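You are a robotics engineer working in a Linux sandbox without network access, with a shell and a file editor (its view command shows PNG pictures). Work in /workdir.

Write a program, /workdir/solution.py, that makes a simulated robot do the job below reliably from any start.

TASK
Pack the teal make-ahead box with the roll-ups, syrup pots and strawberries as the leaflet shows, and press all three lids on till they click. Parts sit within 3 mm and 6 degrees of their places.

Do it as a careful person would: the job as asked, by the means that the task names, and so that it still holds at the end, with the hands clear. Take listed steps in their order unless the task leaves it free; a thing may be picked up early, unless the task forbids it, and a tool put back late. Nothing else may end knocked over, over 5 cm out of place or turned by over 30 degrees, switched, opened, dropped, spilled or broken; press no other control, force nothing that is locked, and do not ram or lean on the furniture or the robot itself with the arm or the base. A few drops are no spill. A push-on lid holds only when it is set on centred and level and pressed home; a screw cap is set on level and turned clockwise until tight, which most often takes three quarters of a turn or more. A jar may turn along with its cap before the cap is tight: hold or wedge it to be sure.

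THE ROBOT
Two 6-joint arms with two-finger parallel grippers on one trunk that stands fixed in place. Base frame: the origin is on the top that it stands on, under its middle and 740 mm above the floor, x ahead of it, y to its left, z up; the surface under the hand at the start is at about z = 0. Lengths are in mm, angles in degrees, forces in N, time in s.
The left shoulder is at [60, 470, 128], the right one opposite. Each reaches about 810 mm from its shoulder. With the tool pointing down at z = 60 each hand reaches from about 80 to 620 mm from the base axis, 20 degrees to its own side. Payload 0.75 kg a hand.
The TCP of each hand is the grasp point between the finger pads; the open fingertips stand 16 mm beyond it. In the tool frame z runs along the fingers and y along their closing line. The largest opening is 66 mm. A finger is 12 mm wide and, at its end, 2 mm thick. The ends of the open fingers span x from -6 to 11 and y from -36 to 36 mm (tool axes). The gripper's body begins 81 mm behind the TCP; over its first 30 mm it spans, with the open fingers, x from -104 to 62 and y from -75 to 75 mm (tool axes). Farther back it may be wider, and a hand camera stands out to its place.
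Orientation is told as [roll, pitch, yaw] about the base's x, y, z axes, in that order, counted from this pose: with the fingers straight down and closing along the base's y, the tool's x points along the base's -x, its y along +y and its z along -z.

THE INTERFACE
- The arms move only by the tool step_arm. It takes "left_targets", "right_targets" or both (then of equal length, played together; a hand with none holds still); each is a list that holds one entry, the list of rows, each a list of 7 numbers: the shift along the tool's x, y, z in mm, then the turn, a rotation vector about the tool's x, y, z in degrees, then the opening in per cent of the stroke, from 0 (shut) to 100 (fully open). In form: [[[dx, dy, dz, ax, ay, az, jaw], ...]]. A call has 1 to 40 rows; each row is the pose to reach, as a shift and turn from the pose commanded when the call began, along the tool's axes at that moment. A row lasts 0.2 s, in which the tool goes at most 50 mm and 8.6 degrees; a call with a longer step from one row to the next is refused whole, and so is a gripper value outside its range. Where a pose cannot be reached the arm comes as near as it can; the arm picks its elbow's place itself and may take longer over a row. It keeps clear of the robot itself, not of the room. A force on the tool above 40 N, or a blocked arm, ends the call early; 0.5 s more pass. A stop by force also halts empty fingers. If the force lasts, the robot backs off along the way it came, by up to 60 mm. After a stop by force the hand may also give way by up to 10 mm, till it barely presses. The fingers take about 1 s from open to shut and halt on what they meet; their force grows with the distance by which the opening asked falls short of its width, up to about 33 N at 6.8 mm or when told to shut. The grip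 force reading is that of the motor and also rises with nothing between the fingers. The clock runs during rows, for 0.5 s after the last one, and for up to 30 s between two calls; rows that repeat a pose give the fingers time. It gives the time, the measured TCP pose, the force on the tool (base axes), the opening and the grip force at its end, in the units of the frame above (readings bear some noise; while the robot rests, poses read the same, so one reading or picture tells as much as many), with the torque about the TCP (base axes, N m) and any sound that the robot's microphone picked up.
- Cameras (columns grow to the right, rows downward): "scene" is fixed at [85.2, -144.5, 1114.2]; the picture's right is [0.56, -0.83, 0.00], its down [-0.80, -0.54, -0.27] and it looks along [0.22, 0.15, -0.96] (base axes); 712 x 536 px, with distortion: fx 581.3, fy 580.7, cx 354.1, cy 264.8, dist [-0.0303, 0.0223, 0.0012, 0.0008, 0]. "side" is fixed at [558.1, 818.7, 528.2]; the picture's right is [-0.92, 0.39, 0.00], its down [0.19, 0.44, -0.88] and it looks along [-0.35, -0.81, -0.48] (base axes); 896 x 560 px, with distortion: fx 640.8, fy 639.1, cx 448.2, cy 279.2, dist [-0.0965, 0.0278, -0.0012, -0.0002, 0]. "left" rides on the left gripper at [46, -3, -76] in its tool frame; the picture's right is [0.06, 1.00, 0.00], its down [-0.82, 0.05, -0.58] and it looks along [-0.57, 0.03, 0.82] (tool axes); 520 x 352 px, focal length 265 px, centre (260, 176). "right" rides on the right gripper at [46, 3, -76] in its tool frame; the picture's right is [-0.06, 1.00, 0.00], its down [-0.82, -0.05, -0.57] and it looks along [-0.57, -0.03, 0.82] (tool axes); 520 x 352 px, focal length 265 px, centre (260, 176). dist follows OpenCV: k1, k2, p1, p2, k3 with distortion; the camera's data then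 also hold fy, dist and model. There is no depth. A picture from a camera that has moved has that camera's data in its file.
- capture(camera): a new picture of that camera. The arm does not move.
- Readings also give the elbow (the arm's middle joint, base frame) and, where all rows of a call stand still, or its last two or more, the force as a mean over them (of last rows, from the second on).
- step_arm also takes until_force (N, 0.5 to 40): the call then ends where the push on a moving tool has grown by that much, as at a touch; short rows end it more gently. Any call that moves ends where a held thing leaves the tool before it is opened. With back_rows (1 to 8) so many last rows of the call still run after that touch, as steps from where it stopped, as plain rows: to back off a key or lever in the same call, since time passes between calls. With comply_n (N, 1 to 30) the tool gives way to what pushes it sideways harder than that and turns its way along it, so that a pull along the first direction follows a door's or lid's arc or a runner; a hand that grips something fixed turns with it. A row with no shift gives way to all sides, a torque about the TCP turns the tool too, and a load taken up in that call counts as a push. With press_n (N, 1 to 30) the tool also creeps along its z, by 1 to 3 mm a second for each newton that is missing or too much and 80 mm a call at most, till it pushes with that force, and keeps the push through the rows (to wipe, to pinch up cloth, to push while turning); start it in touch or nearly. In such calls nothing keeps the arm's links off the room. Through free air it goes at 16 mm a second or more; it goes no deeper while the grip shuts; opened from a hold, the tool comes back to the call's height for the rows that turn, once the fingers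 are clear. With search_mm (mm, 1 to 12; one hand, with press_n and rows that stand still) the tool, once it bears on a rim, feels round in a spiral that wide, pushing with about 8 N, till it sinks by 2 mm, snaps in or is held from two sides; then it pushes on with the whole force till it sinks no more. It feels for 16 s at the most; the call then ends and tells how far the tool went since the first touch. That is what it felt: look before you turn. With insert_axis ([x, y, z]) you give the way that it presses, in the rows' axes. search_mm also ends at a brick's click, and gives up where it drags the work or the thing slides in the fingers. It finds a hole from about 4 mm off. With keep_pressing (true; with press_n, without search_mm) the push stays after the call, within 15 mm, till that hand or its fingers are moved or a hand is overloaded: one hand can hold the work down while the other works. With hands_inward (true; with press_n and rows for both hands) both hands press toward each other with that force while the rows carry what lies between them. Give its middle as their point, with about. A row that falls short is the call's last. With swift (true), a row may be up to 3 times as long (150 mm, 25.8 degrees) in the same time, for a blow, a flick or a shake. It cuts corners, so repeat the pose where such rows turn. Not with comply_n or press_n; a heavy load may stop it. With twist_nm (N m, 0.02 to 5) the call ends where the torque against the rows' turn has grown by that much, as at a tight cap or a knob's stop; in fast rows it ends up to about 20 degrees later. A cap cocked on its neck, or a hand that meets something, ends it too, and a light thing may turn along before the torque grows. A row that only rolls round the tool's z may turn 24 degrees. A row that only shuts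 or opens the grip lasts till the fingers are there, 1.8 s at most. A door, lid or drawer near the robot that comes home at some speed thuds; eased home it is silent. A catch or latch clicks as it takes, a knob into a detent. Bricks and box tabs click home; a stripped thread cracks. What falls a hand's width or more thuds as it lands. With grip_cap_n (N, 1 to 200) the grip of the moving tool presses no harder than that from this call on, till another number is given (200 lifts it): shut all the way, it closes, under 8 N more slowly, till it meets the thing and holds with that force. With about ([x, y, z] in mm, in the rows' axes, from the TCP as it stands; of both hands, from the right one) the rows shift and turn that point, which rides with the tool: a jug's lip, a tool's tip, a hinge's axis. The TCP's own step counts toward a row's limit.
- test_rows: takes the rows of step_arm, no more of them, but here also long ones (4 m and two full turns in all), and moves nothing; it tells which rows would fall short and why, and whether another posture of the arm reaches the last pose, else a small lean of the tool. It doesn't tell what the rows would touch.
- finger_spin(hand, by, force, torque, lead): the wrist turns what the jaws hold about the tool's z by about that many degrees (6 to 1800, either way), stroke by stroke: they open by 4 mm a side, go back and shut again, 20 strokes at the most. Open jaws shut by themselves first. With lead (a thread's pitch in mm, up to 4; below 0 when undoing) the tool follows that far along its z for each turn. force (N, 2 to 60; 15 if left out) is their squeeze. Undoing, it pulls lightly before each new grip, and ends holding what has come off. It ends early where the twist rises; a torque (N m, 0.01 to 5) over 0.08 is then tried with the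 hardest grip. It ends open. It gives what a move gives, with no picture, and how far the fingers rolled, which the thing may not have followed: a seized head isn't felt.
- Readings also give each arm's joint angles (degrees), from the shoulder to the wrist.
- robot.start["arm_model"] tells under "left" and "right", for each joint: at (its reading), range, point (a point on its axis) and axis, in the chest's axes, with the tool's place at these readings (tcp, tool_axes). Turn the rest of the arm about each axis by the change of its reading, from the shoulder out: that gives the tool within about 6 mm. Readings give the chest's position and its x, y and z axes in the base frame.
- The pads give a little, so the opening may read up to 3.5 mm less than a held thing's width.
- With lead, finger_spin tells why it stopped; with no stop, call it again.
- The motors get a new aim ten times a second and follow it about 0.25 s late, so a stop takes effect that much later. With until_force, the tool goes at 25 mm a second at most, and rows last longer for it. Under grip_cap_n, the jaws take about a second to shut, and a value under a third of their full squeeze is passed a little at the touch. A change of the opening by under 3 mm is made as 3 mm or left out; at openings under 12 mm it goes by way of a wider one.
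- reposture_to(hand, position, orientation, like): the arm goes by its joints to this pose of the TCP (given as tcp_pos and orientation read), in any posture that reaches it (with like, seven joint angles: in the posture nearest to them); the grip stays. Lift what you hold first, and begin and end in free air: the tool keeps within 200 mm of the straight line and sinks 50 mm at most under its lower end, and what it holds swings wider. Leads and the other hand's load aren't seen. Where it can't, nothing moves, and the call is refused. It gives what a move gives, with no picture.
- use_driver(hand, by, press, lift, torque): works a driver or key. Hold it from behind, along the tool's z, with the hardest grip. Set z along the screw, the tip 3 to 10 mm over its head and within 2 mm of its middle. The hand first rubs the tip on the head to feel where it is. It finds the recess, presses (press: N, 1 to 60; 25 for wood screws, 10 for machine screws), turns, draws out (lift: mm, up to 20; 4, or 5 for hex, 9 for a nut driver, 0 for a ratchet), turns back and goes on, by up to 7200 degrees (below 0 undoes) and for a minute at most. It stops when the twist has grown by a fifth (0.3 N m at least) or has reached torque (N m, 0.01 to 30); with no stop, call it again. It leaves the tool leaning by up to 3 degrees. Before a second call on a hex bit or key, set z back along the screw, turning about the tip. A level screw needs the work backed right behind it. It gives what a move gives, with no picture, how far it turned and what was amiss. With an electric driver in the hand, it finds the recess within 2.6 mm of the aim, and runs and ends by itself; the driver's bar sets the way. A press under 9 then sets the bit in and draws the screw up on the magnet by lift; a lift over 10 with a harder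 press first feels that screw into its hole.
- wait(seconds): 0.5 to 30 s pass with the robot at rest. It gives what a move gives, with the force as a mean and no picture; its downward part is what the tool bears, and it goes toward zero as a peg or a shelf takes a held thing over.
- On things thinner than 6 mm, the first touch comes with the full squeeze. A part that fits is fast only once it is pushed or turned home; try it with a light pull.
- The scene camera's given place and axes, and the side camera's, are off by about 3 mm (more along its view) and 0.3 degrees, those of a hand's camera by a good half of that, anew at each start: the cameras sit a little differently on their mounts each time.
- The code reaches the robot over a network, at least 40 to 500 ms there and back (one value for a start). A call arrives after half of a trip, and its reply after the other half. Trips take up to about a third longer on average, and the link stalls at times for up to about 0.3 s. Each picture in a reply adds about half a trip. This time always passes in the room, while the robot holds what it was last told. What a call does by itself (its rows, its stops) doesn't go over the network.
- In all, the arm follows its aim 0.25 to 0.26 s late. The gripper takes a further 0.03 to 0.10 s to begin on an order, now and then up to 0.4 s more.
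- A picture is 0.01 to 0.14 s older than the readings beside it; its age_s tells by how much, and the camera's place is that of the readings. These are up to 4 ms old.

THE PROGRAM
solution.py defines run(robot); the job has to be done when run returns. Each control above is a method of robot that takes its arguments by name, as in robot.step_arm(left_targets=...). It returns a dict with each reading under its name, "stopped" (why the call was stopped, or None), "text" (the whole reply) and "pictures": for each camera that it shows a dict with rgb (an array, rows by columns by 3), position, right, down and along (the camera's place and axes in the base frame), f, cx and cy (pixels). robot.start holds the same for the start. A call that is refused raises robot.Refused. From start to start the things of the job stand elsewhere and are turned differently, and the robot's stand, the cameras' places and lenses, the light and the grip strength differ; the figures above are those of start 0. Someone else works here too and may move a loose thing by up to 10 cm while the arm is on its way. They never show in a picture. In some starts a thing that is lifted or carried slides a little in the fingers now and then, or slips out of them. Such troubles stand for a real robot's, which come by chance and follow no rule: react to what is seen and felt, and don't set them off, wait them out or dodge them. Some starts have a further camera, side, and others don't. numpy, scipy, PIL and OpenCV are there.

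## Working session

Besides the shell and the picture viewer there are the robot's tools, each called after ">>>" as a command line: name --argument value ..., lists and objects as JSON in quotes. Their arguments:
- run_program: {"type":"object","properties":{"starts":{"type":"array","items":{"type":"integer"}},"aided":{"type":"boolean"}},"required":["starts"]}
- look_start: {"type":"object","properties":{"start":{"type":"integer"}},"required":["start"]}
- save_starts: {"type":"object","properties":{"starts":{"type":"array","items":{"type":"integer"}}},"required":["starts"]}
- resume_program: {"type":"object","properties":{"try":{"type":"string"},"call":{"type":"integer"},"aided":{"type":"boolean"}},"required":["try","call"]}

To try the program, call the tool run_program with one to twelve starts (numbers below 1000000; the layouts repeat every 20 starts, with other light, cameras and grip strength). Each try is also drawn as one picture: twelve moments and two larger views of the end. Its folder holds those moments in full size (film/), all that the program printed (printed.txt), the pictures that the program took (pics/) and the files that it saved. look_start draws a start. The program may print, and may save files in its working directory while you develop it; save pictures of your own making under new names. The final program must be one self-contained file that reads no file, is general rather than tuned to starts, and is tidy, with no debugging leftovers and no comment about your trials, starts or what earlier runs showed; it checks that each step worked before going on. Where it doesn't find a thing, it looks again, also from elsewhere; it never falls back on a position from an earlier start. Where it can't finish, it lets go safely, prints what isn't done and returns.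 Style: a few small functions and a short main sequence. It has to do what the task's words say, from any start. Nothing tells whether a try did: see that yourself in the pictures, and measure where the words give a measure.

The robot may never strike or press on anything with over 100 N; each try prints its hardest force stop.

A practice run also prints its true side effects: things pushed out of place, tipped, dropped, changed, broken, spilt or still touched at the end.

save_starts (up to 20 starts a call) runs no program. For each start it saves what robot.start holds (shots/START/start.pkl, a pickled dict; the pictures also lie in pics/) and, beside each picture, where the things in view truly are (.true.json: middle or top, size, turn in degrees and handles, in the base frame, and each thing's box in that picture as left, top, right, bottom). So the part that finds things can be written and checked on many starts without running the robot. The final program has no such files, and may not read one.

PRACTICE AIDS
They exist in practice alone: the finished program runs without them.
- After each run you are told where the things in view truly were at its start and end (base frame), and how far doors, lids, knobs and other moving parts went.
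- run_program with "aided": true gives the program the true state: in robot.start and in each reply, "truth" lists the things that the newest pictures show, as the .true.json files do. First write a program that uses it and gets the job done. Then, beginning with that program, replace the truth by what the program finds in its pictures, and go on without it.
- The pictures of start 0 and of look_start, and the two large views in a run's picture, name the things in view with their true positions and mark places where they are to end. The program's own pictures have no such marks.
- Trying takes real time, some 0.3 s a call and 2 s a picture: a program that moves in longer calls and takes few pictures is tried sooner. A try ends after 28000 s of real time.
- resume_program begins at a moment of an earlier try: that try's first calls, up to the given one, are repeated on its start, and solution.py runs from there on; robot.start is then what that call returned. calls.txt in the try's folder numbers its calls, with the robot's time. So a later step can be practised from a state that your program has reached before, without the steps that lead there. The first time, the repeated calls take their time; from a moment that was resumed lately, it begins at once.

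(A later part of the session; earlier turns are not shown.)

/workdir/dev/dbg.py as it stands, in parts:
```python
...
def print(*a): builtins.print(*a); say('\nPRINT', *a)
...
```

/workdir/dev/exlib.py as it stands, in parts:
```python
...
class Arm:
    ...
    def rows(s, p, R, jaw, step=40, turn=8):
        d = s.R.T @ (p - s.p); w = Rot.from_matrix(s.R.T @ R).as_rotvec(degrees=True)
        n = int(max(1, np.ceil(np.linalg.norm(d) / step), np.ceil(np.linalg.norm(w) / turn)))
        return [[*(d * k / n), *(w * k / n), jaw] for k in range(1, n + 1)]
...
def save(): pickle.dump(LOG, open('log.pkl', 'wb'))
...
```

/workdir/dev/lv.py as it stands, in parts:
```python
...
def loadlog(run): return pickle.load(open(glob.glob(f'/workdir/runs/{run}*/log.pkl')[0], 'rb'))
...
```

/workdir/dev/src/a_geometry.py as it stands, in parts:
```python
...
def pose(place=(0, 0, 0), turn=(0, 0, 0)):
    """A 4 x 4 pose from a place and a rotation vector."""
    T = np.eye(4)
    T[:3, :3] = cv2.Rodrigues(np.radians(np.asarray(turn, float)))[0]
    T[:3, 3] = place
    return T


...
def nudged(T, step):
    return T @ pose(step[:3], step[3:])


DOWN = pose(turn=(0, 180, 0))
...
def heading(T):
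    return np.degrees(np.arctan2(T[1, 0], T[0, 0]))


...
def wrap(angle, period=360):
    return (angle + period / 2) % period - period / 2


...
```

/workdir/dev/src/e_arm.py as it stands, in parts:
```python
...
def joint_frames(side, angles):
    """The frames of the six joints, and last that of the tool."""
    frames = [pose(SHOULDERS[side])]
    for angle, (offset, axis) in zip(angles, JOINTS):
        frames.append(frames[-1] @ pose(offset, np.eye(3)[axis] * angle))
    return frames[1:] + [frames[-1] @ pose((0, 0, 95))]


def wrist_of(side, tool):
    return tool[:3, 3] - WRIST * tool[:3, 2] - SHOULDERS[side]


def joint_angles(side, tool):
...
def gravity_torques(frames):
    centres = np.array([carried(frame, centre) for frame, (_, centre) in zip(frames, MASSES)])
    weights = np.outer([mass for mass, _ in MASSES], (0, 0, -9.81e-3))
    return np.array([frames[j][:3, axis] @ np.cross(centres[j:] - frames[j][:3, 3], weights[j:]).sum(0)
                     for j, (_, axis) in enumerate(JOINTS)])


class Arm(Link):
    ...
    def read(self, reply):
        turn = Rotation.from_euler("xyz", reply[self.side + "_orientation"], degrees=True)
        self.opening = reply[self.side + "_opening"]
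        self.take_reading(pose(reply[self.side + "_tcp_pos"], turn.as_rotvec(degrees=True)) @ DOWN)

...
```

```bash
cd /workdir; cat > dev/lag.py <<'EOF'
"""lag.py RUN side : pure dead reckoning with a fitted start offset against the readings"""
import sys; a=sys.argv[1:]; sys.argv=['x']; exec(open('/workdir/dev/lv.py').read().split("if __name__")[0])
from scipy.optimize import least_squares
def readpose(r,s): return pose(r[s+'_tcp_pos'],Rotation.from_euler('xyz',r[s+'_orientation'],degrees=True).as_rotvec(degrees=True))@DOWN
def collect(run,s):
    log=loadlog(run); aim=readpose(log[0]['r'],s); D=[]; n=0; seg=0
    for l in log:
        if l['kind'] in('step','capture'): n+=1
        if l['kind']=='step' and s+'_targets' in l['k']:
            r=l['r']; rows=l['k'][s+'_targets'][0]; path=[nudged(aim,np.array(x[:6])) for x in rows]; aim=path[-1]
            if r['stopped'] or 'press_n' in l['k'] or 'reach' in r['text']: break
            D.append(dict(n=n,aim=aim,path=path,read=readpose(r,s),free=False,jaw=rows[-1][6],F=r[s+'_contact_force']))
        if l['kind']=='move' and l['side']==s and D and D[-1]['n']==n:
            D[-1]['way']=l['way']; D[-1]['free']='goal' in l and not l['opt'].get('touch')
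            if 'goal' in l: D[-1]['miss']=l['pose'][:3,3]-l['goal'][:3,3]
    for d in D: d['q']=joint_angles(s,d['read']); d['t']=gravity_torques(joint_frames(s,d['q']))
    return D
def fitlag(D,s):
    F=[d for d in D if d['free']]; q=np.array([d['q'] for d in F]); t=np.array([d['t'] for d in F]); w=np.array([d['way'] for d in F])
    def res(e,full=False):
        E=pose(e[:3],e[3:]); y=np.array([joint_angles(s,E@d['aim']) for d in F])-q; R=[]; C=[]
        for j in range(6):
            X=np.c_[w[:,j]] if j in(0,5) else np.c_[w[:,j],t[:,j],w[:,j]*abs(t[:,j])]
            c=np.linalg.lstsq(X,y[:,j],rcond=None)[0]; R.append(y[:,j]-X@c); C.append(c)
        return (np.array(R).T,C,y) if full else np.array(R).ravel()
    e=least_squares(res,np.zeros(6),loss='soft_l1',f_scale=.2,diff_step=None,x_scale=1).x
    return e,F,res(e,True)
if __name__=='__main__':
    D=collect(a[0],a[1]); e,F,(R,C,y)=fitlag(D,a[1]); print(len(D),len(F),'E',e); print('coef',C); print('rms',R.std(0))
    if len(a)>2:
        for d,r,yy in zip(F,R,y): print(d['n'],d['q'].round(0),'lag',yy.round(1),'way',d['way'].round(0),'res',r.round(1),'miss',d['miss'].round(1))
EOF
python3 dev/lag.py 026_start14 right v | cut -c1-200; for r in 026_start14 026_start16 026_start27 026_start19 026_start5; do for s in left right; do python3 dev/lag.py $r $s; done; done
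```

```text
117 55 E [ 4.    0.17 -1.05  0.02 -1.01 -0.  ]
coef [array([0.06]), array([ 0.36, -0.14,  0.06]), array([-0.02, -0.13,  0.11]), array([ 0.1 , -0.66,  0.17]), array([ 0.12, -0.41,  1.13]), array([0.15])]
rms [0.19 0.25 0.44 0.13 0.34 0.25]
3 [ -6. -31. 115.   0.  97. -56.] lag [-0.4 -1.2  0.4 -0.1  0.3 -0.6] way [-1. -1.  1.  1.  1. -1.] res [-0.4 -0.6  0.5 -0.1  0.1 -0.5] miss [2.9 1.8 0.6]
15 [64. 22. 62. -1. 85.  0.] lag [-0.2 -0.2 -1.7 -0.   0.8  0.1] way [ 1.  1. -1. -1.  1.  1.] res [-0.3  0.1 -0.7  0.1  0.6 -0.1] miss [-5.4 -0.9 -8.3]
16 [63. 23. 60. -0. 86.  0.] lag [-0.1 -0.2 -1.6  0.2  0.8 -0.5] way [-1.  1. -1.  1.  1. -1.] res [-0.1  0.1 -0.7  0.1  0.6 -0.4] miss [1.1 0.2 1.1]
18 [ 77.  29.  58. -16.  80.  54.] lag [ 0.1 -0.4 -0.5 -0.5  0.2  0.4] way [ 1.  1. -1. -1.  1.  1.] res [ 0.1  0.   0.5 -0.2 -0.   0.2] miss [1.  1.2 5.2]
20 [ 59.  16.  78.   3.  67. -14.] lag [ 0.  -2.2  0.4  0.1 -0.6 -0.3] way [-1. -1.  1.  1. -1. -1.] res [ 0.1 -0.5  0.5 -0.  -0.2 -0.2] miss [ 0.6 -1.4  1.4]
22 [ 42. -20. 115.  -2.  77.  -0.] lag [-0.3 -0.8 -0.2 -0.1  0.1  0.1] way [-1. -1.  1. -1.  1.  1.] res [-0.2  0.1 -0.1  0.  -0.1 -0.1] miss [-1.9 -0.9 -1.2]
24 [ -6. -31. 115.  -1.  95. -56.] lag [ 0.2 -0.9 -0.7 -0.2  0.2 -0.1] way [-1. -1. -1. -1.  1. -1.] res [ 0.3 -0.3  0.2 -0.  -0.   0. ] miss [ 2.4 -0.9 -0.7]
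25 [ 48.   0. 100.  28.  67. -71.] lag [-0.1 -0.2 -0.9  0.5 -0.1 -0.4] way [ 1.  1. -1.  1. -1. -1.] res [-0.1 -0.1  0.   0.1  0.2 -0.2] miss [-1.   1.  -4.3]
57 [ 52.   2. 104.  -2.  74. -39.] lag [ 0.1 -0.1 -0.6 -0.1  0.5  0.4] way [ 1.  1.  1. -1.  1.  1.] res [ 0.1  0.  -0.5  0.1  0.3  0.3] miss [-0.9 -2.2 -2.8]
59 [ 55.  10. 104.  -2.  66. -35.] lag [ 0.   0.  -1.4 -0.1  0.   0.2] way [ 1.  1. -1. -1. -1.  1.] res [-0.1  0.2 -0.5  0.   0.2  0.1] miss [-1.   0.3  0.8]
62 [ 55.  12. 106.  -2.  61. -35.] lag [ 0.  -0.5 -0.  -0.1 -0.   0.2] way [ 1.  1.  1. -1. -1.  1.] res [-0.  -0.3  0.1  0.   0.1  0. ] miss [ 1.6  2.  -0.2]
69 [  77.   47.   36.   -2.   96. -103.] lag [-0.  -0.8 -0.1 -0.2 -0.3 -0.4] way [ 1.  1. -1.  1.  1. -1.] res [-0.1 -0.3  0.8 -0.2 -0.5 -0.3] miss [-1.   1.7  3. ]
72 [  77.   45.   45.   -2.   89. -104.] lag [-0.2 -2.5  0.3 -0.2 -0.4 -0.1] way [ 0. -1.  1. -0. -1. -1.] res [-0.2 -0.3  0.4 -0.1 -0.3  0.1] miss [-0.5  0.2  1. ]
73 [  77.   45.   48.   -2.   86. -103.] lag [-0.  -0.1 -0.9  0.   0.1  0.2] way [-1.  1.  1.  1. -1.  1.] res [-0.   0.3 -0.8  0.   0.2  0. ] miss [ 1.2 -2.7 -3.8]
95 [  77.   46.   42.   -2.   93. -105.] lag [-0.2 -1.6 -1.7  0.   1.  -0. ] way [-1. -1.  1.  1. -1.  1.] res [-0.1  0.6 -1.5 -0.   1.1 -0.2] miss [ -1.8  -0.4 -20.2]
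98 [  77.   46.   44.   -2.   90. -105.] lag [-0.1 -2.6  0.2 -0.1 -0.4  0.1] way [-1. -1.  1.  1. -1.  1.] res [ 0.  -0.4  0.3 -0.1 -0.3 -0.1] miss [ 0.9  1.6 -0.4]
99 [  77.   45.   48.   -2.   88. -105.] lag [ 0.  -2.4 -0.1 -0.2 -0.2  0. ] way [-0. -1.  1.  0. -1.  1.] res [ 0.  -0.1  0.  -0.1 -0.  -0.1] miss [ 0.4 -2.  -3. ]
122 [ 45.  -2. 102.  29.  69. -74.] lag [ 0.1 -1.5  0.2  0.4 -0.7  0.2] way [-1. -1.  1.  1. -1.  1.] res [ 0.2 -0.1  0.3  0.  -0.4  0. ] miss [ 1.4 -1.8 -0.4]
129 [ 61.   3. 102.  -2.  74. -29.] lag [ 0.1 -0.2  0.1 -0.   0.1  0.2] way [ 1.  1.  1. -1.  1.  1.] res [ 0.  -0.1  0.2  0.1 -0.1  0.1] miss [ 0.7  1.2 -1.8]
131 [ 64.  11. 102.  -2.  66. -26.] lag [-0.  -0.2 -1.1  0.   0.2 -0.1] way [ 1.  1. -1.  1. -1.  1.] res [-0.1 -0.  -0.3 -0.1  0.4 -0.3] miss [-1.6  1.  -1.6]
134 [ 64.  13. 104.  -2.  62. -27.] lag [-0.3 -0.1 -0.4 -0.1  0.  -0.5] way [-1.  1.  1.  0. -1. -1.] res [-0.2  0.1 -0.3 -0.1  0.2 -0.4] miss [-1.9 -0.4 -0.1]
141 [ 75.  31.  66.  -3.  83. -16.] lag [ 0.1 -0.3 -1.   0.   0.2  0.5] way [ 1.  1. -1. -0.  1.  1.] res [ 0.   0.1 -0.   0.1 -0.1  0.3] miss [ 1.4 -0.3  0.9]
144 [ 75.  31.  69.  -3.  79. -15.] lag [-0.1 -0.4  0.2  0.4 -0.7 -0.1] way [ 1.  1.  1.  1. -1.  1.] res [-0.2 -0.1  0.3  0.3 -0.5 -0.2] miss [-0.4 -0.2  0.6]
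145 [ 75.  32.  71.  -2.  77. -16.] lag [-0.1 -0.6  0.3 -0.  -0.7  0. ] way [-1.  1.  1.  1. -1. -1.] res [-0.1 -0.2  0.4 -0.1 -0.5  0.2] miss [-1.3  0.3 -0.8]
171 [ 75.  34.  61.  -2.  87. -17.] lag [ 0.1 -2.   0.2 -0.2 -0.5 -0.2] way [ 1. -1.  1. -1. -1. -1.] res [ 0.1  0.   0.3 -0.  -0.3 -0.1] miss [-0.7 -1.9  1.9]
174 [ 75.  37.  60.  -3.  87. -17.] lag [ 0.2 -0.2 -1.2 -0.3  0.4  0.4] way [ 1.  1. -1. -1.  1.  1.] res [ 0.2  0.2 -0.3 -0.1  0.2  0.2] miss [ 1.1  1.8 -1.8]
175 [ 76.  38.  61.  -3.  86. -16.] lag [-0.1 -0.3 -0.4 -0.1  0.3  0.2] way [ 1.  1.  1. -1. -1.  1.] res [-0.1  0.1 -0.3  0.   0.6  0. ] miss [-1.5  1.  -3. ]
189 [ 39.  -7. 108.  30.  71. -79.] lag [-0.2 -1.2 -0.2  0.3  0.6 -0.1] way [-1. -1.  1.  1.  1. -1.] res [-0.2  0.  -0.1 -0.1  0.4  0.1] miss [-0.6  0.7 -1.4]
195 [ 52.   8.  89.  27.  67. -65.] lag [-0.  -0.6 -0.3  0.1 -0.6 -0.2] way [ 1.  1. -1. -1. -1.  1.] res [-0.1 -0.4  0.7  0.1 -0.2 -0.3] miss [1.4 0.9 1.4]
233 [ 60.  -0. 100.  25.  61. -59.] lag [ 0.1 -1.2 -0.2  0.1 -0.4 -0.2] way [ 1. -1.  1. -1. -1.  1.] res [ 0.1  0.2 -0.1  0.   0.  -0.3] miss [-0.3 -2.9 -0.4]
282 [ 46.  15.  79.  28.  72. -70.] lag [ 0.   0.1 -1.5  0.5  0.5 -0.1] way [-1.  1. -1.  1.  1. -1.] res [ 0.1  0.3 -0.5  0.1  0.2  0.1] miss [ 0.  -1.1  0. ]
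316 [ 55.   5.  94.  26.  65. -63.] lag [ 0.3 -1.6  0.1 -0.1 -0.8  0.3] way [ 1. -1.  1. -1. -1.  1.] res [ 0.3 -0.   0.3 -0.1 -0.3  0.2] miss [1.  0.2 0.7]
349 [ 50.  10.  86.  27.  69. -68.] lag [ 0.2 -0.1 -1.   0.2  0.1  0.1] way [-1.  1. -1.  1.  1. -1.] res [ 0.2  0.1 -0.1 -0.1 -0.1  0.3] miss [ 0.3 -0.   0.5]
382 [ 31.  -2. 102.  30.  76. -86.] lag [ 0.3 -1.8  0.3  0.3 -0.1  0.3] way [-1. -1.  1.  1.  1. -1.] res [ 0.3 -0.4  0.4 -0.1 -0.2  0.4] miss [ 1.   0.2 -1.8]
410 [ 68.  24.  74.  -3.  82. -23.] lag [ 0.1 -0.3 -0.9 -0.1  0.2  0.3] way [ 1.  1. -1. -1.  1.  1.] res [-0.  -0.   0.1  0.1  0.   0.1] miss [-0.5  2.   1. ]
412 [ 69.  32.  69.  -2.  78. -22.] lag [ 0.1 -0.5 -0.7  0.3 -0.1  0.1] way [ 1.  1. -1.  1. -1.  1.] res [ 0.  -0.2  0.2  0.2  0.1 -0. ] miss [ 0.9  1.5 -0.2]
415 [64.  8. 82. -2. 83.  0.] lag [-0.2 -1.6  0.2  0.  -0.1  0.1] way [-1. -1.  1. -1.  1.  1.] res [-0.1 -0.   0.3  0.2 -0.3 -0.1] miss [-1.3 -0.8  1.3]
418 [ -6. -31. 115.  -2.  96. -57.] lag [ 0.8 -0.6  0.2 -0.1 -0.2  0.9] way [-1. -1.  1. -1.  1. -1.] res [ 0.9  0.1  0.3  0.1 -0.4  1.1] miss [-0.6 -3.4 -2.9]
420 [49.  0. 92. -3. 80.  1.] lag [ 0.1 -0.5 -0.3 -0.2 -0.5  0.2] way [ 1.  1. -1. -1. -1.  1.] res [ 0.  -0.4  0.7 -0.  -0.4  0. ] miss [ 3.9  4.5 -0.9]
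421 [49. -2. 94. -2. 79.  0.] lag [-0.2 -1.3 -0.1  0.2 -0.1 -0. ] way [-1. -1.  1.  1. -1. -1.] res [-0.1  0.1  0.   0.1  0.   0.1] miss [-2.1 -1.2 -1. ]
425 [ 83. -14. 109.  -7.  80.  44.] lag [ 0.4 -1.  -0.5 -0.3  0.7  0.6] way [ 1. -1.  1. -1.  1.  1.] res [ 0.4  0.1 -0.4 -0.1  0.5  0.5] miss [ 1.2 -1.  -3.6]
428 [77. 23. 60. -2. 89.  1.] lag [-0.2 -0.3 -1.2  0.1  0.4 -0.4] way [-1.  1. -1.  1.  1. -1.] res [-0.1 -0.  -0.2  0.   0.3 -0.3] miss [-1.8  0.7  1.5]
430 [ 22. -26. 118.  -2.  82.  -1.] lag [-0.  -0.7 -0.   0.2 -0.2  0.1] way [-1. -1.  1.  1.  1. -1.] res [ 0.   0.1  0.1  0.1 -0.4  0.2] miss [ 0.2 -0.9 -0.6]
434 [   5.  -31.  121.    4.   91. -108.] lag [-0.1 -0.6 -0.2  0.1  0.3 -0.4] way [-1. -1.  1. -1.  1. -1.] res [-0.   0.1 -0.1  0.2  0.2 -0.3] miss [ 1.2 -0.1 -1.6]
438 [ 42. -17. 117.  29.  70. -77.] lag [-0.1  0.3 -1.5  0.1 -0.1  0.2] way [ 1.  1. -1.  1. -1.  1.] res [-0.1  0.3 -0.5 -0.2  0.2  0.1] miss [-2.5 -0.4 -0.3]
471 [ 90. -14. 128.  -6.  77. -14.] lag [ 0.1 -0.3  0.  -0.2  0.2  0.3] way [ 1.  1.  1. -1.  1.  1.] res [ 0.  -0.4  0.1  0.  -0.3  0.2] miss [ 2.8  1.2 -0.3]
473 [ 92.  -7. 125.  -6.  73. -12.] lag [ 0.2 -0.1 -0.9  0.3 -0.1  0.3] way [ 1.  1. -1.  1. -1.  1.] res [ 0.1 -0.1 -0.1  0.2  0.2  0.2] miss [1.3 0.4 0.6]
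476 [ 91.  -1. 134.  -6.  58. -12.] lag [-0.2 -0.1 -0.1 -0.1 -0.1 -0.1] way [-1.  1.  1. -1. -1.  1.] res [-0.1 -0.1 -0.   0.   0.2 -0.3] miss [-0.9 -0.1  0. ]
483 [ 72.  41.  53.  -9.  95. -35.] lag [ 0.2 -0.6 -0.2 -0.3 -0.1  0. ] way [-1.  1. -1. -1.  1. -1.] res [ 0.3 -0.2  0.7 -0.1 -0.5  0.2] miss [1.9 1.2 2.2]
486 [ 72.  41.  59.  -9.  90. -34.] lag [ 0.3 -0.6  0.3 -0.4 -0.5  0.1] way [ 1.  1.  1. -1. -1.  1.] res [ 0.3 -0.2  0.4 -0.2 -0.2 -0.1] miss [-0.4 -0.8 -1.5]
487 [ 72.  42.  60.  -9.  88. -34.] lag [ 0.2 -0.2 -0.2 -0.2 -0.1  0.1] way [ 1.  1.  1. -1. -1.  0.] res [ 0.2  0.2 -0.1  0.   0.1 -0. ] miss [-0.4 -0.6  0.5]
497 [ 68.  23.  74.  -2.  82. -24.] lag [-0.2 -1.8 -0.1  0.2 -0.3 -0.1] way [-1. -1.  1.  1. -1.  1.] res [-0.1  0.1  0.   0.1 -0.1 -0.2] miss [-2.3  0.   0.1]
499 [ 69.  32.  69.  -2.  79. -23.] lag [ 0.1 -0.2 -0.7  0.2 -0.5  0.2] way [ 1.  1. -1.  1. -1.  1.] res [ 0.   0.1  0.2  0.1 -0.3  0.1] miss [ 0.4 -0.1  1.2]
502 [ 69.  31.  69.  -2.  78. -21.] lag [ 0.1 -1.4 -0.9 -0.2  0.1  0.1] way [ 1. -1. -0.  1. -0.  1.] res [ 0.   0.6 -0.3 -0.3  0.2 -0.1] miss [-1.3  0.1  2.8]
503 [ 69.  34.  73.  -3.  72. -21.] lag [ 0.  -0.1 -0.7 -0.1  0.4  0.1] way [ 1.  1.  1. -1. -1.  1.] res [-0.   0.2 -0.6  0.1  0.6  0. ] miss [ 0.2 -0.6 -3.6]
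208 106 E [ 3.75 -0.82  0.47 -0.11 -0.75 -0.04]
coef [array([0.13]), array([ 0.26, -0.13,  0.05]), array([ 0.36, -0.16,  0.02]), array([ 0.11, -0.3 ,  0.12]), array([ 0.22, -0.57,  0.58]), array([0.15])]
rms [0.18 0.23 0.29 0.13 0.25 0.27]
117 55 E [ 4.    0.17 -1.05  0.02 -1.01 -0.  ]
coef [array([0.06]), array([ 0.36, -0.14,  0.06]), array([-0.02, -0.13,  0.11]), array([ 0.1 , -0.66,  0.17]), array([ 0.12, -0.41,  1.13]), array([0.15])]
rms [0.19 0.25 0.44 0.13 0.34 0.25]
172 85 E [ 2.97 -1.44  1.33 -0.24 -0.67 -0.07]
coef [array([0.12]), array([ 0.04, -0.14,  0.09]), array([ 0.97, -0.11, -0.16]), array([ 0.11, -0.33,  0.3 ]), array([ 0.19, -0.08,  0.6 ]), array([0.19])]
rms [0.16 0.2  0.27 0.13 0.24 0.23]
118 52 E [ 2.44  3.57  7.75  1.21 -0.69  0.  ]
coef [array([0.07]), array([ 0.39, -0.14,  0.04]), array([ 0.48, -0.17, -0.02]), array([ 0.12, -0.39,  0.19]), array([ 0.14, -0.31,  0.13]), array([0.18])]
rms [0.17 0.47 0.53 0.14 0.36 0.23]
153 80 E [ 3.23 -2.46  3.   -0.43 -0.68 -0.04]
coef [array([0.11]), array([ 0.13, -0.15,  0.09]), array([ 0.59, -0.11, -0.03]), array([ 0.08, -0.57,  0.29]), array([0.21, 0.15, 0.31]), array([0.18])]
rms [0.23 0.21 0.29 0.16 0.26 0.31]
88 40 E [ 4.57  0.53 -0.74  0.08 -0.97  0.04]
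coef [array([0.09]), array([ 0.36, -0.14,  0.06]), array([-0.94, -0.13,  0.35]), array([ 0.13, -0.56,  0.18]), array([ 0.15, -0.74,  0.57]), array([0.1])]
rms [0.17 0.24 0.39 0.14 0.27 0.19]
218 106 E [ 4.25 -1.75  1.12 -0.3  -0.97  0.01]
coef [array([0.11]), array([ 0.19, -0.13,  0.07]), array([ 0.19, -0.15,  0.02]), array([ 0.12, -0.43,  0.25]), array([ 0.1 , -0.47,  0.34]), array([0.15])]
rms [0.14 0.29 0.61 0.15 0.33 0.21]
102 53 E [ 2.42  3.63  7.22  1.08 -0.64 -0.01]
coef [array([0.11]), array([ 0.17, -0.14,  0.08]), array([ 0.63, -0.11, -0.04]), array([ 0.15, -0.24,  0.13]), array([0.23, 0.44, 0.07]), array([0.23])]
rms [0.16 0.17 0.23 0.14 0.23 0.19]
34 19 E [ 3.61 -2.62  4.78 -0.69 -0.92 -0.04]
coef [array([0.17]), array([ 0.55, -0.15,  0.  ]), array([-0.88, -0.15,  0.32]), array([ 0.22, -0.38,  0.31]), array([0.12, 2.41, 1.36]), array([0.25])]
rms [0.21 0.2  0.3  0.14 0.29 0.25]
93 54 E [ 2.04  4.13  4.87  0.84 -0.35 -0.14]
coef [array([0.09]), array([ 0.23, -0.13,  0.1 ]), array([-0.02, -0.12,  0.1 ]), array([ 0.14, -0.4 , -0.2 ]), array([ 0.16, -0.06,  0.39]), array([0.13])]
rms [0.23 0.41 0.43 0.15 0.29 0.31]
```

```bash
cd /workdir; cat > dev/lag2.py <<'EOF'
import sys; b=sys.argv[1:]; sys.argv=['x','a','b']; exec(open('/workdir/dev/lag.py').read().split("if __name__=='__main__'")[0])
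rows=[]
for f in sorted(glob.glob('/workdir/runs/02[56]*/log.pkl')):
  run=f.split('/')[-2]
  for s in ('left','right'):
    D=collect(run,s)
    if len(D)<60: continue
    e,F,(R,C,y)=fitlag(D,s); E=pose(e[:3],e[3:])
    # tangential offset of the wrist, and tool pitch
    prev=None
    for d in D:
        A=E@d['aim']; qa=joint_angles(s,A); w=wrist_of(s,A); r=norm(w[:2])
        d['tan']=np.radians(qa[0]-d['q'][0])*r; d['yaw']=wrap(heading(A)-heading(d['read']))
        if prev is not None and 'way' in d:
            rows.append((norm(d['aim'][:3,3]-prev['aim'][:3,3]),d['tan'],prev['tan'],d['free'],r,len(d['path']),d['way'][0],np.radians(qa[0]-joint_angles(s,E@prev['aim'])[0])*r,d['yaw'],prev['yaw']))
        prev=d
X=np.array(rows,float); np.save('/workdir/w/lag2.npy',X)
for lo,hi in ((0,.01),(.01,1),(1,3),(3,6),(6,12),(12,25),(25,50),(50,100),(100,999)):
    m=(X[:,0]>=lo)&(X[:,0]<hi)&((X[:,3]>0)|(hi<.1))
    x=X[m]; 
    if len(x)>3: print(lo,hi,len(x),'tan sd %.2f change sd %.2f corr %.2f | yaw sd %.2f change %.2f'%(x[:,1].std(),(x[:,1]-x[:,2]).std(),np.corrcoef(x[:,1],x[:,2])[0,1],x[:,8].std(),(x[:,8]-x[:,9]).std()))
for lo,hi in ((100,250),(250,350),(350,450),(450,600)):
    x=X[(X[:,4]>lo)&(X[:,4]<hi)&(X[:,3]>0)&(X[:,0]>20)]; c=np.polyfit(x[:,6],x[:,1],1); print(lo,hi,len(x),'tan per way %.2f res %.2f'%(c[0],(x[:,1]-np.polyval(c,x[:,6])).std()))
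EOF
python3 dev/lag2.py
```

```text
0 0.01 595 tan sd 0.97 change sd 0.68 corr 0.79 | yaw sd 0.20 change 0.18
0.01 1 14 tan sd 1.27 change sd 0.61 corr 0.88 | yaw sd 0.19 change 0.14
1 3 39 tan sd 1.18 change sd 0.95 corr 0.66 | yaw sd 0.23 change 0.19
3 6 49 tan sd 1.30 change sd 0.82 corr 0.81 | yaw sd 0.24 change 0.19
6 12 219 tan sd 1.12 change sd 1.00 corr 0.61 | yaw sd 0.22 change 0.21
12 25 66 tan sd 1.31 change sd 1.19 corr 0.54 | yaw sd 0.19 change 0.20
25 50 269 tan sd 1.18 change sd 1.20 corr 0.46 | yaw sd 0.22 change 0.24
50 100 795 tan sd 1.22 change sd 1.66 corr 0.07 | yaw sd 0.28 change 0.29
100 999 764 tan sd 1.18 change sd 1.70 corr -0.10 | yaw sd 0.38 change 0.51
100 250 279 tan per way 0.47 res 0.92
250 350 448 tan per way 0.70 res 0.92
350 450 786 tan per way 0.64 res 1.05
450 600 333 tan per way 0.52 res 1.24
```

```bash
cd /workdir; cat > dev/ins.py <<'EOF'
import sys,re,glob
kind=sys.argv[1]
for pat in sys.argv[2:]:
  for d in sorted(glob.glob(f'/workdir/runs/{pat}*/trace.txt')):
    L=open(d).read().split('\n')
    for i,l in enumerate(L):
        if l.startswith('-- insert '+kind+' '):
            out=[]; j=i+1; side=l.split()[-1][0]
            while j<len(L) and not L[j].startswith(('--','PRINT')):
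                m=re.search(r'\(([-\d.]+) ([-\d.]+) ([-\d.]+) \|.*tilt ([\d.]+).*F\[.*, ([-\d.]+)\].*miss \[(.*)\]',L[j])
                if m:
                    v=[float(x) for x in m.group(6).split()]
                    if not out: head='%s(%s,%s)'%(side,m.group(1)[:-2],m.group(2)[:-2])
                    out.append('%.0f:%.0f,%.0f,%.0f'%(float(m.group(3)),*v))
                j+=1
            print(d.split('/')[-2].replace('_start','/'),head,' '.join(out).replace('-0','0'),'t'+m0.group(4) if (m0:=None) else '','FAIL' if L[j].startswith('PRINT') else '')
EOF
python3 dev/ins.py 'long divider' 023 024 025 026; python3 dev/ins.py 'short divider' 023 024 025 026
```

```text
023/11 r(189,2) 84:0,1,-1 77:0,0,0 71:0,0,0 63:0,0,-1 56:0,0,0 51:0,0,1 50:0,1,7 50:0,1,7 50:1,1,6 50:0,1,6 49:1,0,6  FAIL
023/11 r(188,-5) 92:0,2,2 82:0,1,0 76:0,0,0 69:0,0,1 63:0,0,2 56:0,0,2 50:0,1,2  
023/13 r(191,-2) 87:0,1,1 80:0,0,1 72:0,0,0 66:1,0,1 59:1,0,1 52:0,0,1 46:0,0,1  
023/17 r(206,-2) 96:6,1,10 94:6,2,16 92:6,2,13 89:5,3,12 88:4,3,11 86:4,3,11  FAIL
023/17 r(205,-4) 83:0,0,-2 81:0,1,3 78:0,-2,1 78:-1,-1,0 70:0,0,0 64:0,1,1 56:0,1,0 50:0,0,1 45:-1,1,2  
023/2 r(192,64) 85:0,0,0 79:0,0,1 72:1,0,1 66:1,0,2 59:1,0,2 51:0,0,1 45:1,0,1  
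024/11 r(190,-4) 84:-1,-2,-1 78:1,1,0 75:0,-1,-3 71:0,1,0 64:1,1,-1 57:0,0,0 50:0,0,0 45:0,1,1  
024/13 r(191,-3) 84:0,-1,-1 78:0,0,0 71:1,0,0 63:0,0,-1 57:1,0,0 50:0,0,0 45:0,0,1  
024/17 r(183,-3) 88:-1,0,0 82:-1,0,2 74:-1,0,1 67:-1,0,1 60:-1,0,1 53:-1,0,1 48:0,0,2  
024/3 r(197,-14) 87:0,0,0 81:0,1,2 72:-1,1,0 65:-1,1,0 59:0,1,2 52:0,1,1 47:0,1,2  
025/10 r(192,26) 87:0,0,1 79:0,1,0 72:0,0,0 65:0,0,0 58:0,1,0 51:0,0,0 46:0,1,1  
025/14 r(193,78) 89:1,2,4 83:0,2,6 78:0,1,0 72:0,1,2 67:0,2,3 63:0,1,-1 62:0,1,5 56:0,1,-1 49:0,1,-1 46:0,2,2  
025/15 r(196,-14) 86:0,-1,0 82:1,0,3 82:1,-1,3 79:0,-1,0 76:-1,-2,-4 74:0,0,2 66:0,0,1 60:0,0,1 52:0,0,1 47:0,0,1  
025/4 r(190,-3) 86:0,0,0 78:0,0,0 73:0,1,2 64:0,0,0 58:0,0,0 51:0,0,0 45:0,0,1  
025/5 r(194,-1) 86:1,1,0 79:1,1,1 74:0,0,2 66:0,0,2 58:0,0,1 52:0,0,2 46:0,0,1  
025/6 r(199,-13) 87:0,0,0 79:0,1,0 72:0,0,0 65:0,0,0 58:0,0,0 52:0,0,1 46:0,0,1  
025/8 r(190,0) 84:0,1,0 78:0,1,1 71:0,1,1 65:0,1,2 58:0,2,1 51:0,1,2 45:0,1,2  
025/9 r(190,74) 83:0,-1,-3 79:0,0,1 70:0,0,-1 63:0,0,-1 56:0,0,-1 50:0,0,-1 44:0,0,0  
026/14 r(192,73) 90:1,4,4 85:1,5,6 85:0,2,6 85:1,3,6 85:0,3,6 82:0,6,3  FAIL
026/14 r(192,63) 86:1,-2,0 83:1,-1,4 77:2,-1,-2 82:-1,-2,4 79:0,-2,1 66:0,-2,-5 62:0,-1,-1 58:0,-1,1 48:0,-2,-2 46:0,-1,2  
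026/16 r(259,79) 88:1,-1,2 90:1,0,12 88:0,1,10 89:1,1,11 93:-1,-1,15 87:0,1,3  FAIL
026/16 r(257,79) 93:0,-1,1 87:0,0,3 84:1,0,7 80:2,-1,3 80:-3,-2,4 81:-1,-2,5 77:-2,-2,2 72:0,0,4 64:0,-1,2 60:0,1,6 53:-1,0,4  
026/18 r(198,69) 84:0,0,-1 77:0,0,-1 69:0,0,-2 62:0,0,-1 56:0,0,-1 50:0,0,0 45:0,0,1  
026/19 r(189,-3) 87:0,0,0 79:0,0,0 72:0,0,0 62:0,0,-3 57:0,0,-1 51:0,0,0 46:0,1,1  
026/21 r(198,-10) 83:0,-1,-2 79:0,0,1 72:0,0,1 64:-1,0,0 57:-1,0,0 51:0,0,1 45:0,1,1  
026/27 r(198,71) 88:0,1,3 83:0,2,5 83:1,3,5 83:0,2,5 83:0,2,5 77:0,2,-1 71:0,3,1 66:1,3,3 60:0,0,-3 60:0,3,4 59:2,4,3 57:0,1,1 54:0,4,5 52:0,1,3 52:0,1,2 54:0,0,4 53:-2,3,4  FAIL
026/27 r(198,48) 84:0,-1,-1 77:-1,-1,0 71:-1,-1,1 64:-1,0,1 57:0,0,0 49:-1,0,0 45:-1,0,2  
026/32 r(198,-13) 85:0,0,-1 79:1,0,0 72:0,0,0 64:0,0,-1 58:0,0,0 52:-1,0,1 46:0,0,1  
026/5 r(192,-1) 86:0,1,0 79:0,1,0 73:0,1,1 65:0,0,0 58:0,0,0 52:0,0,1 46:0,1,1  
023/11 r(188,-55) 90:0,0,2 82:0,0,1 75:0,0,1 68:0,0,1 60:1,1,1 54:0,0,2 48:0,0,2  
023/13 r(194,-52) 85:0,-1,-2 79:0,0,0 73:0,0,1 66:0,1,1 60:0,0,1 51:0,0,0 47:0,0,2  
023/17 r(192,-55) 88:0,0,0 80:0,0,0 73:0,0,0 66:0,0,0 59:0,0,0 52:0,0,0 48:0,0,2  
023/2 r(194,16) 86:-1,0,-1 81:0,0,2 73:0,0,0 66:0,0,1 59:0,0,1 51:0,0,0 46:0,0,1  
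024/11 r(193,-53) 85:-1,0,-2 80:0,1,0 73:1,1,0 66:1,1,0 60:1,1,1 53:0,0,1 47:0,1,1  
024/13 r(195,-50) 87:0,0,0 80:0,0,0 72:1,0,-1 66:0,0,0 59:0,0,0 51:0,0,0 47:0,1,1  
024/17 r(196,-50) 87:0,0,0 81:-1,0,1 73:0,0,0 67:0,0,1 60:0,0,0 53:0,0,1 47:0,0,1  
024/3 r(194,-64) 87:0,-1,1 79:1,1,0 72:1,-1,0 65:1,0,0 58:0,0,0 51:0,0,0 47:0,0,2  
025/10 r(194,-23) 87:-1,0,0 80:0,0,0 73:1,0,0 67:0,0,1 60:0,1,1 53:0,0,1 47:1,0,1  
025/14 r(194,30) 87:0,0,-1 80:0,0,0 72:0,0,-1 67:0,0,0 58:0,0,-1 52:0,0,0 48:0,0,1  
025/15 r(191,-68) 86:0,0,-2 80:0,0,0 74:-1,0,1 66:-1,0,0 58:-1,0,-1 52:0,0,0 48:0,0,2  
025/4 r(194,-53) 90:0,0,1 82:0,0,0 74:0,0,0 68:0,0,1 60:0,0,0 52:0,0,-1 48:0,1,1  
025/5 r(195,-48) 90:-1,0,0 83:0,0,1 76:1,0,1 68:1,1,0 62:1,2,1 54:1,1,0 49:1,1,1  
025/6 r(195,-64) 88:1,0,0 81:0,0,0 75:1,0,0 68:1,0,0 60:1,0,0 52:1,1,-1 49:1,1,2  
025/8 r(191,-50) 86:-1,0,0 78:-1,0,-1 72:0,1,0 66:0,0,0 58:0,0,0 51:0,0,0 46:0,1,1  
025/9 r(194,26) 87:0,0,0 80:1,0,0 74:1,0,1 67:1,0,1 59:1,0,0 52:0,0,0 47:0,0,1  
026/14 r(194,10) 86:0,1,0 82:0,1,3 80:1,-1,1 80:1,-1,8 79:2,1,7 78:2,2,6 78:1,2,6 78:2,3,6  FAIL
026/14 r(195,21) 86:-2,2,1 82:-2,1,4 72:0,0,0 63:-1,0,-1 57:-1,0,0 50:-1,0,0 45:-1,-1,1  
026/16 r(249,23) 86:0,0,0 78:0,1,-1 71:0,0,-1 64:-1,0,-1 56:0,0,-2 48:0,0,-3 46:0,0,1  
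026/18 r(193,19) 88:0,0,0 78:0,0,-2 75:0,0,1 67:1,0,0 60:1,0,0 53:1,1,0 47:1,0,0  
026/19 r(193,-53) 87:-1,-2,-2 79:-1,0,-2 74:0,0,1 67:0,0,1 60:0,-1,1 54:0,0,2 48:0,0,1  
026/21 r(193,-58) 86:0,0,-1 80:0,0,0 72:0,-1,-1 65:0,0,0 59:0,0,0 52:0,-1,0 47:0,0,1  
026/27 r(205,1) 85:0,0,-1 79:0,0,0 74:-1,0,2 67:0,0,2 58:0,0,0 52:0,0,1 46:0,0,1  
026/32 r(197,-64) 86:1,0,0 80:1,0,0 72:1,0,0 65:1,0,0 57:0,0,-2 50:0,0,-1 46:0,1,1  
026/5 r(194,-50) 89:0,0,0 83:0,0,2 74:0,0,0 66:0,0,-1 60:1,0,0 52:1,0,-1 48:1,1,0  
```

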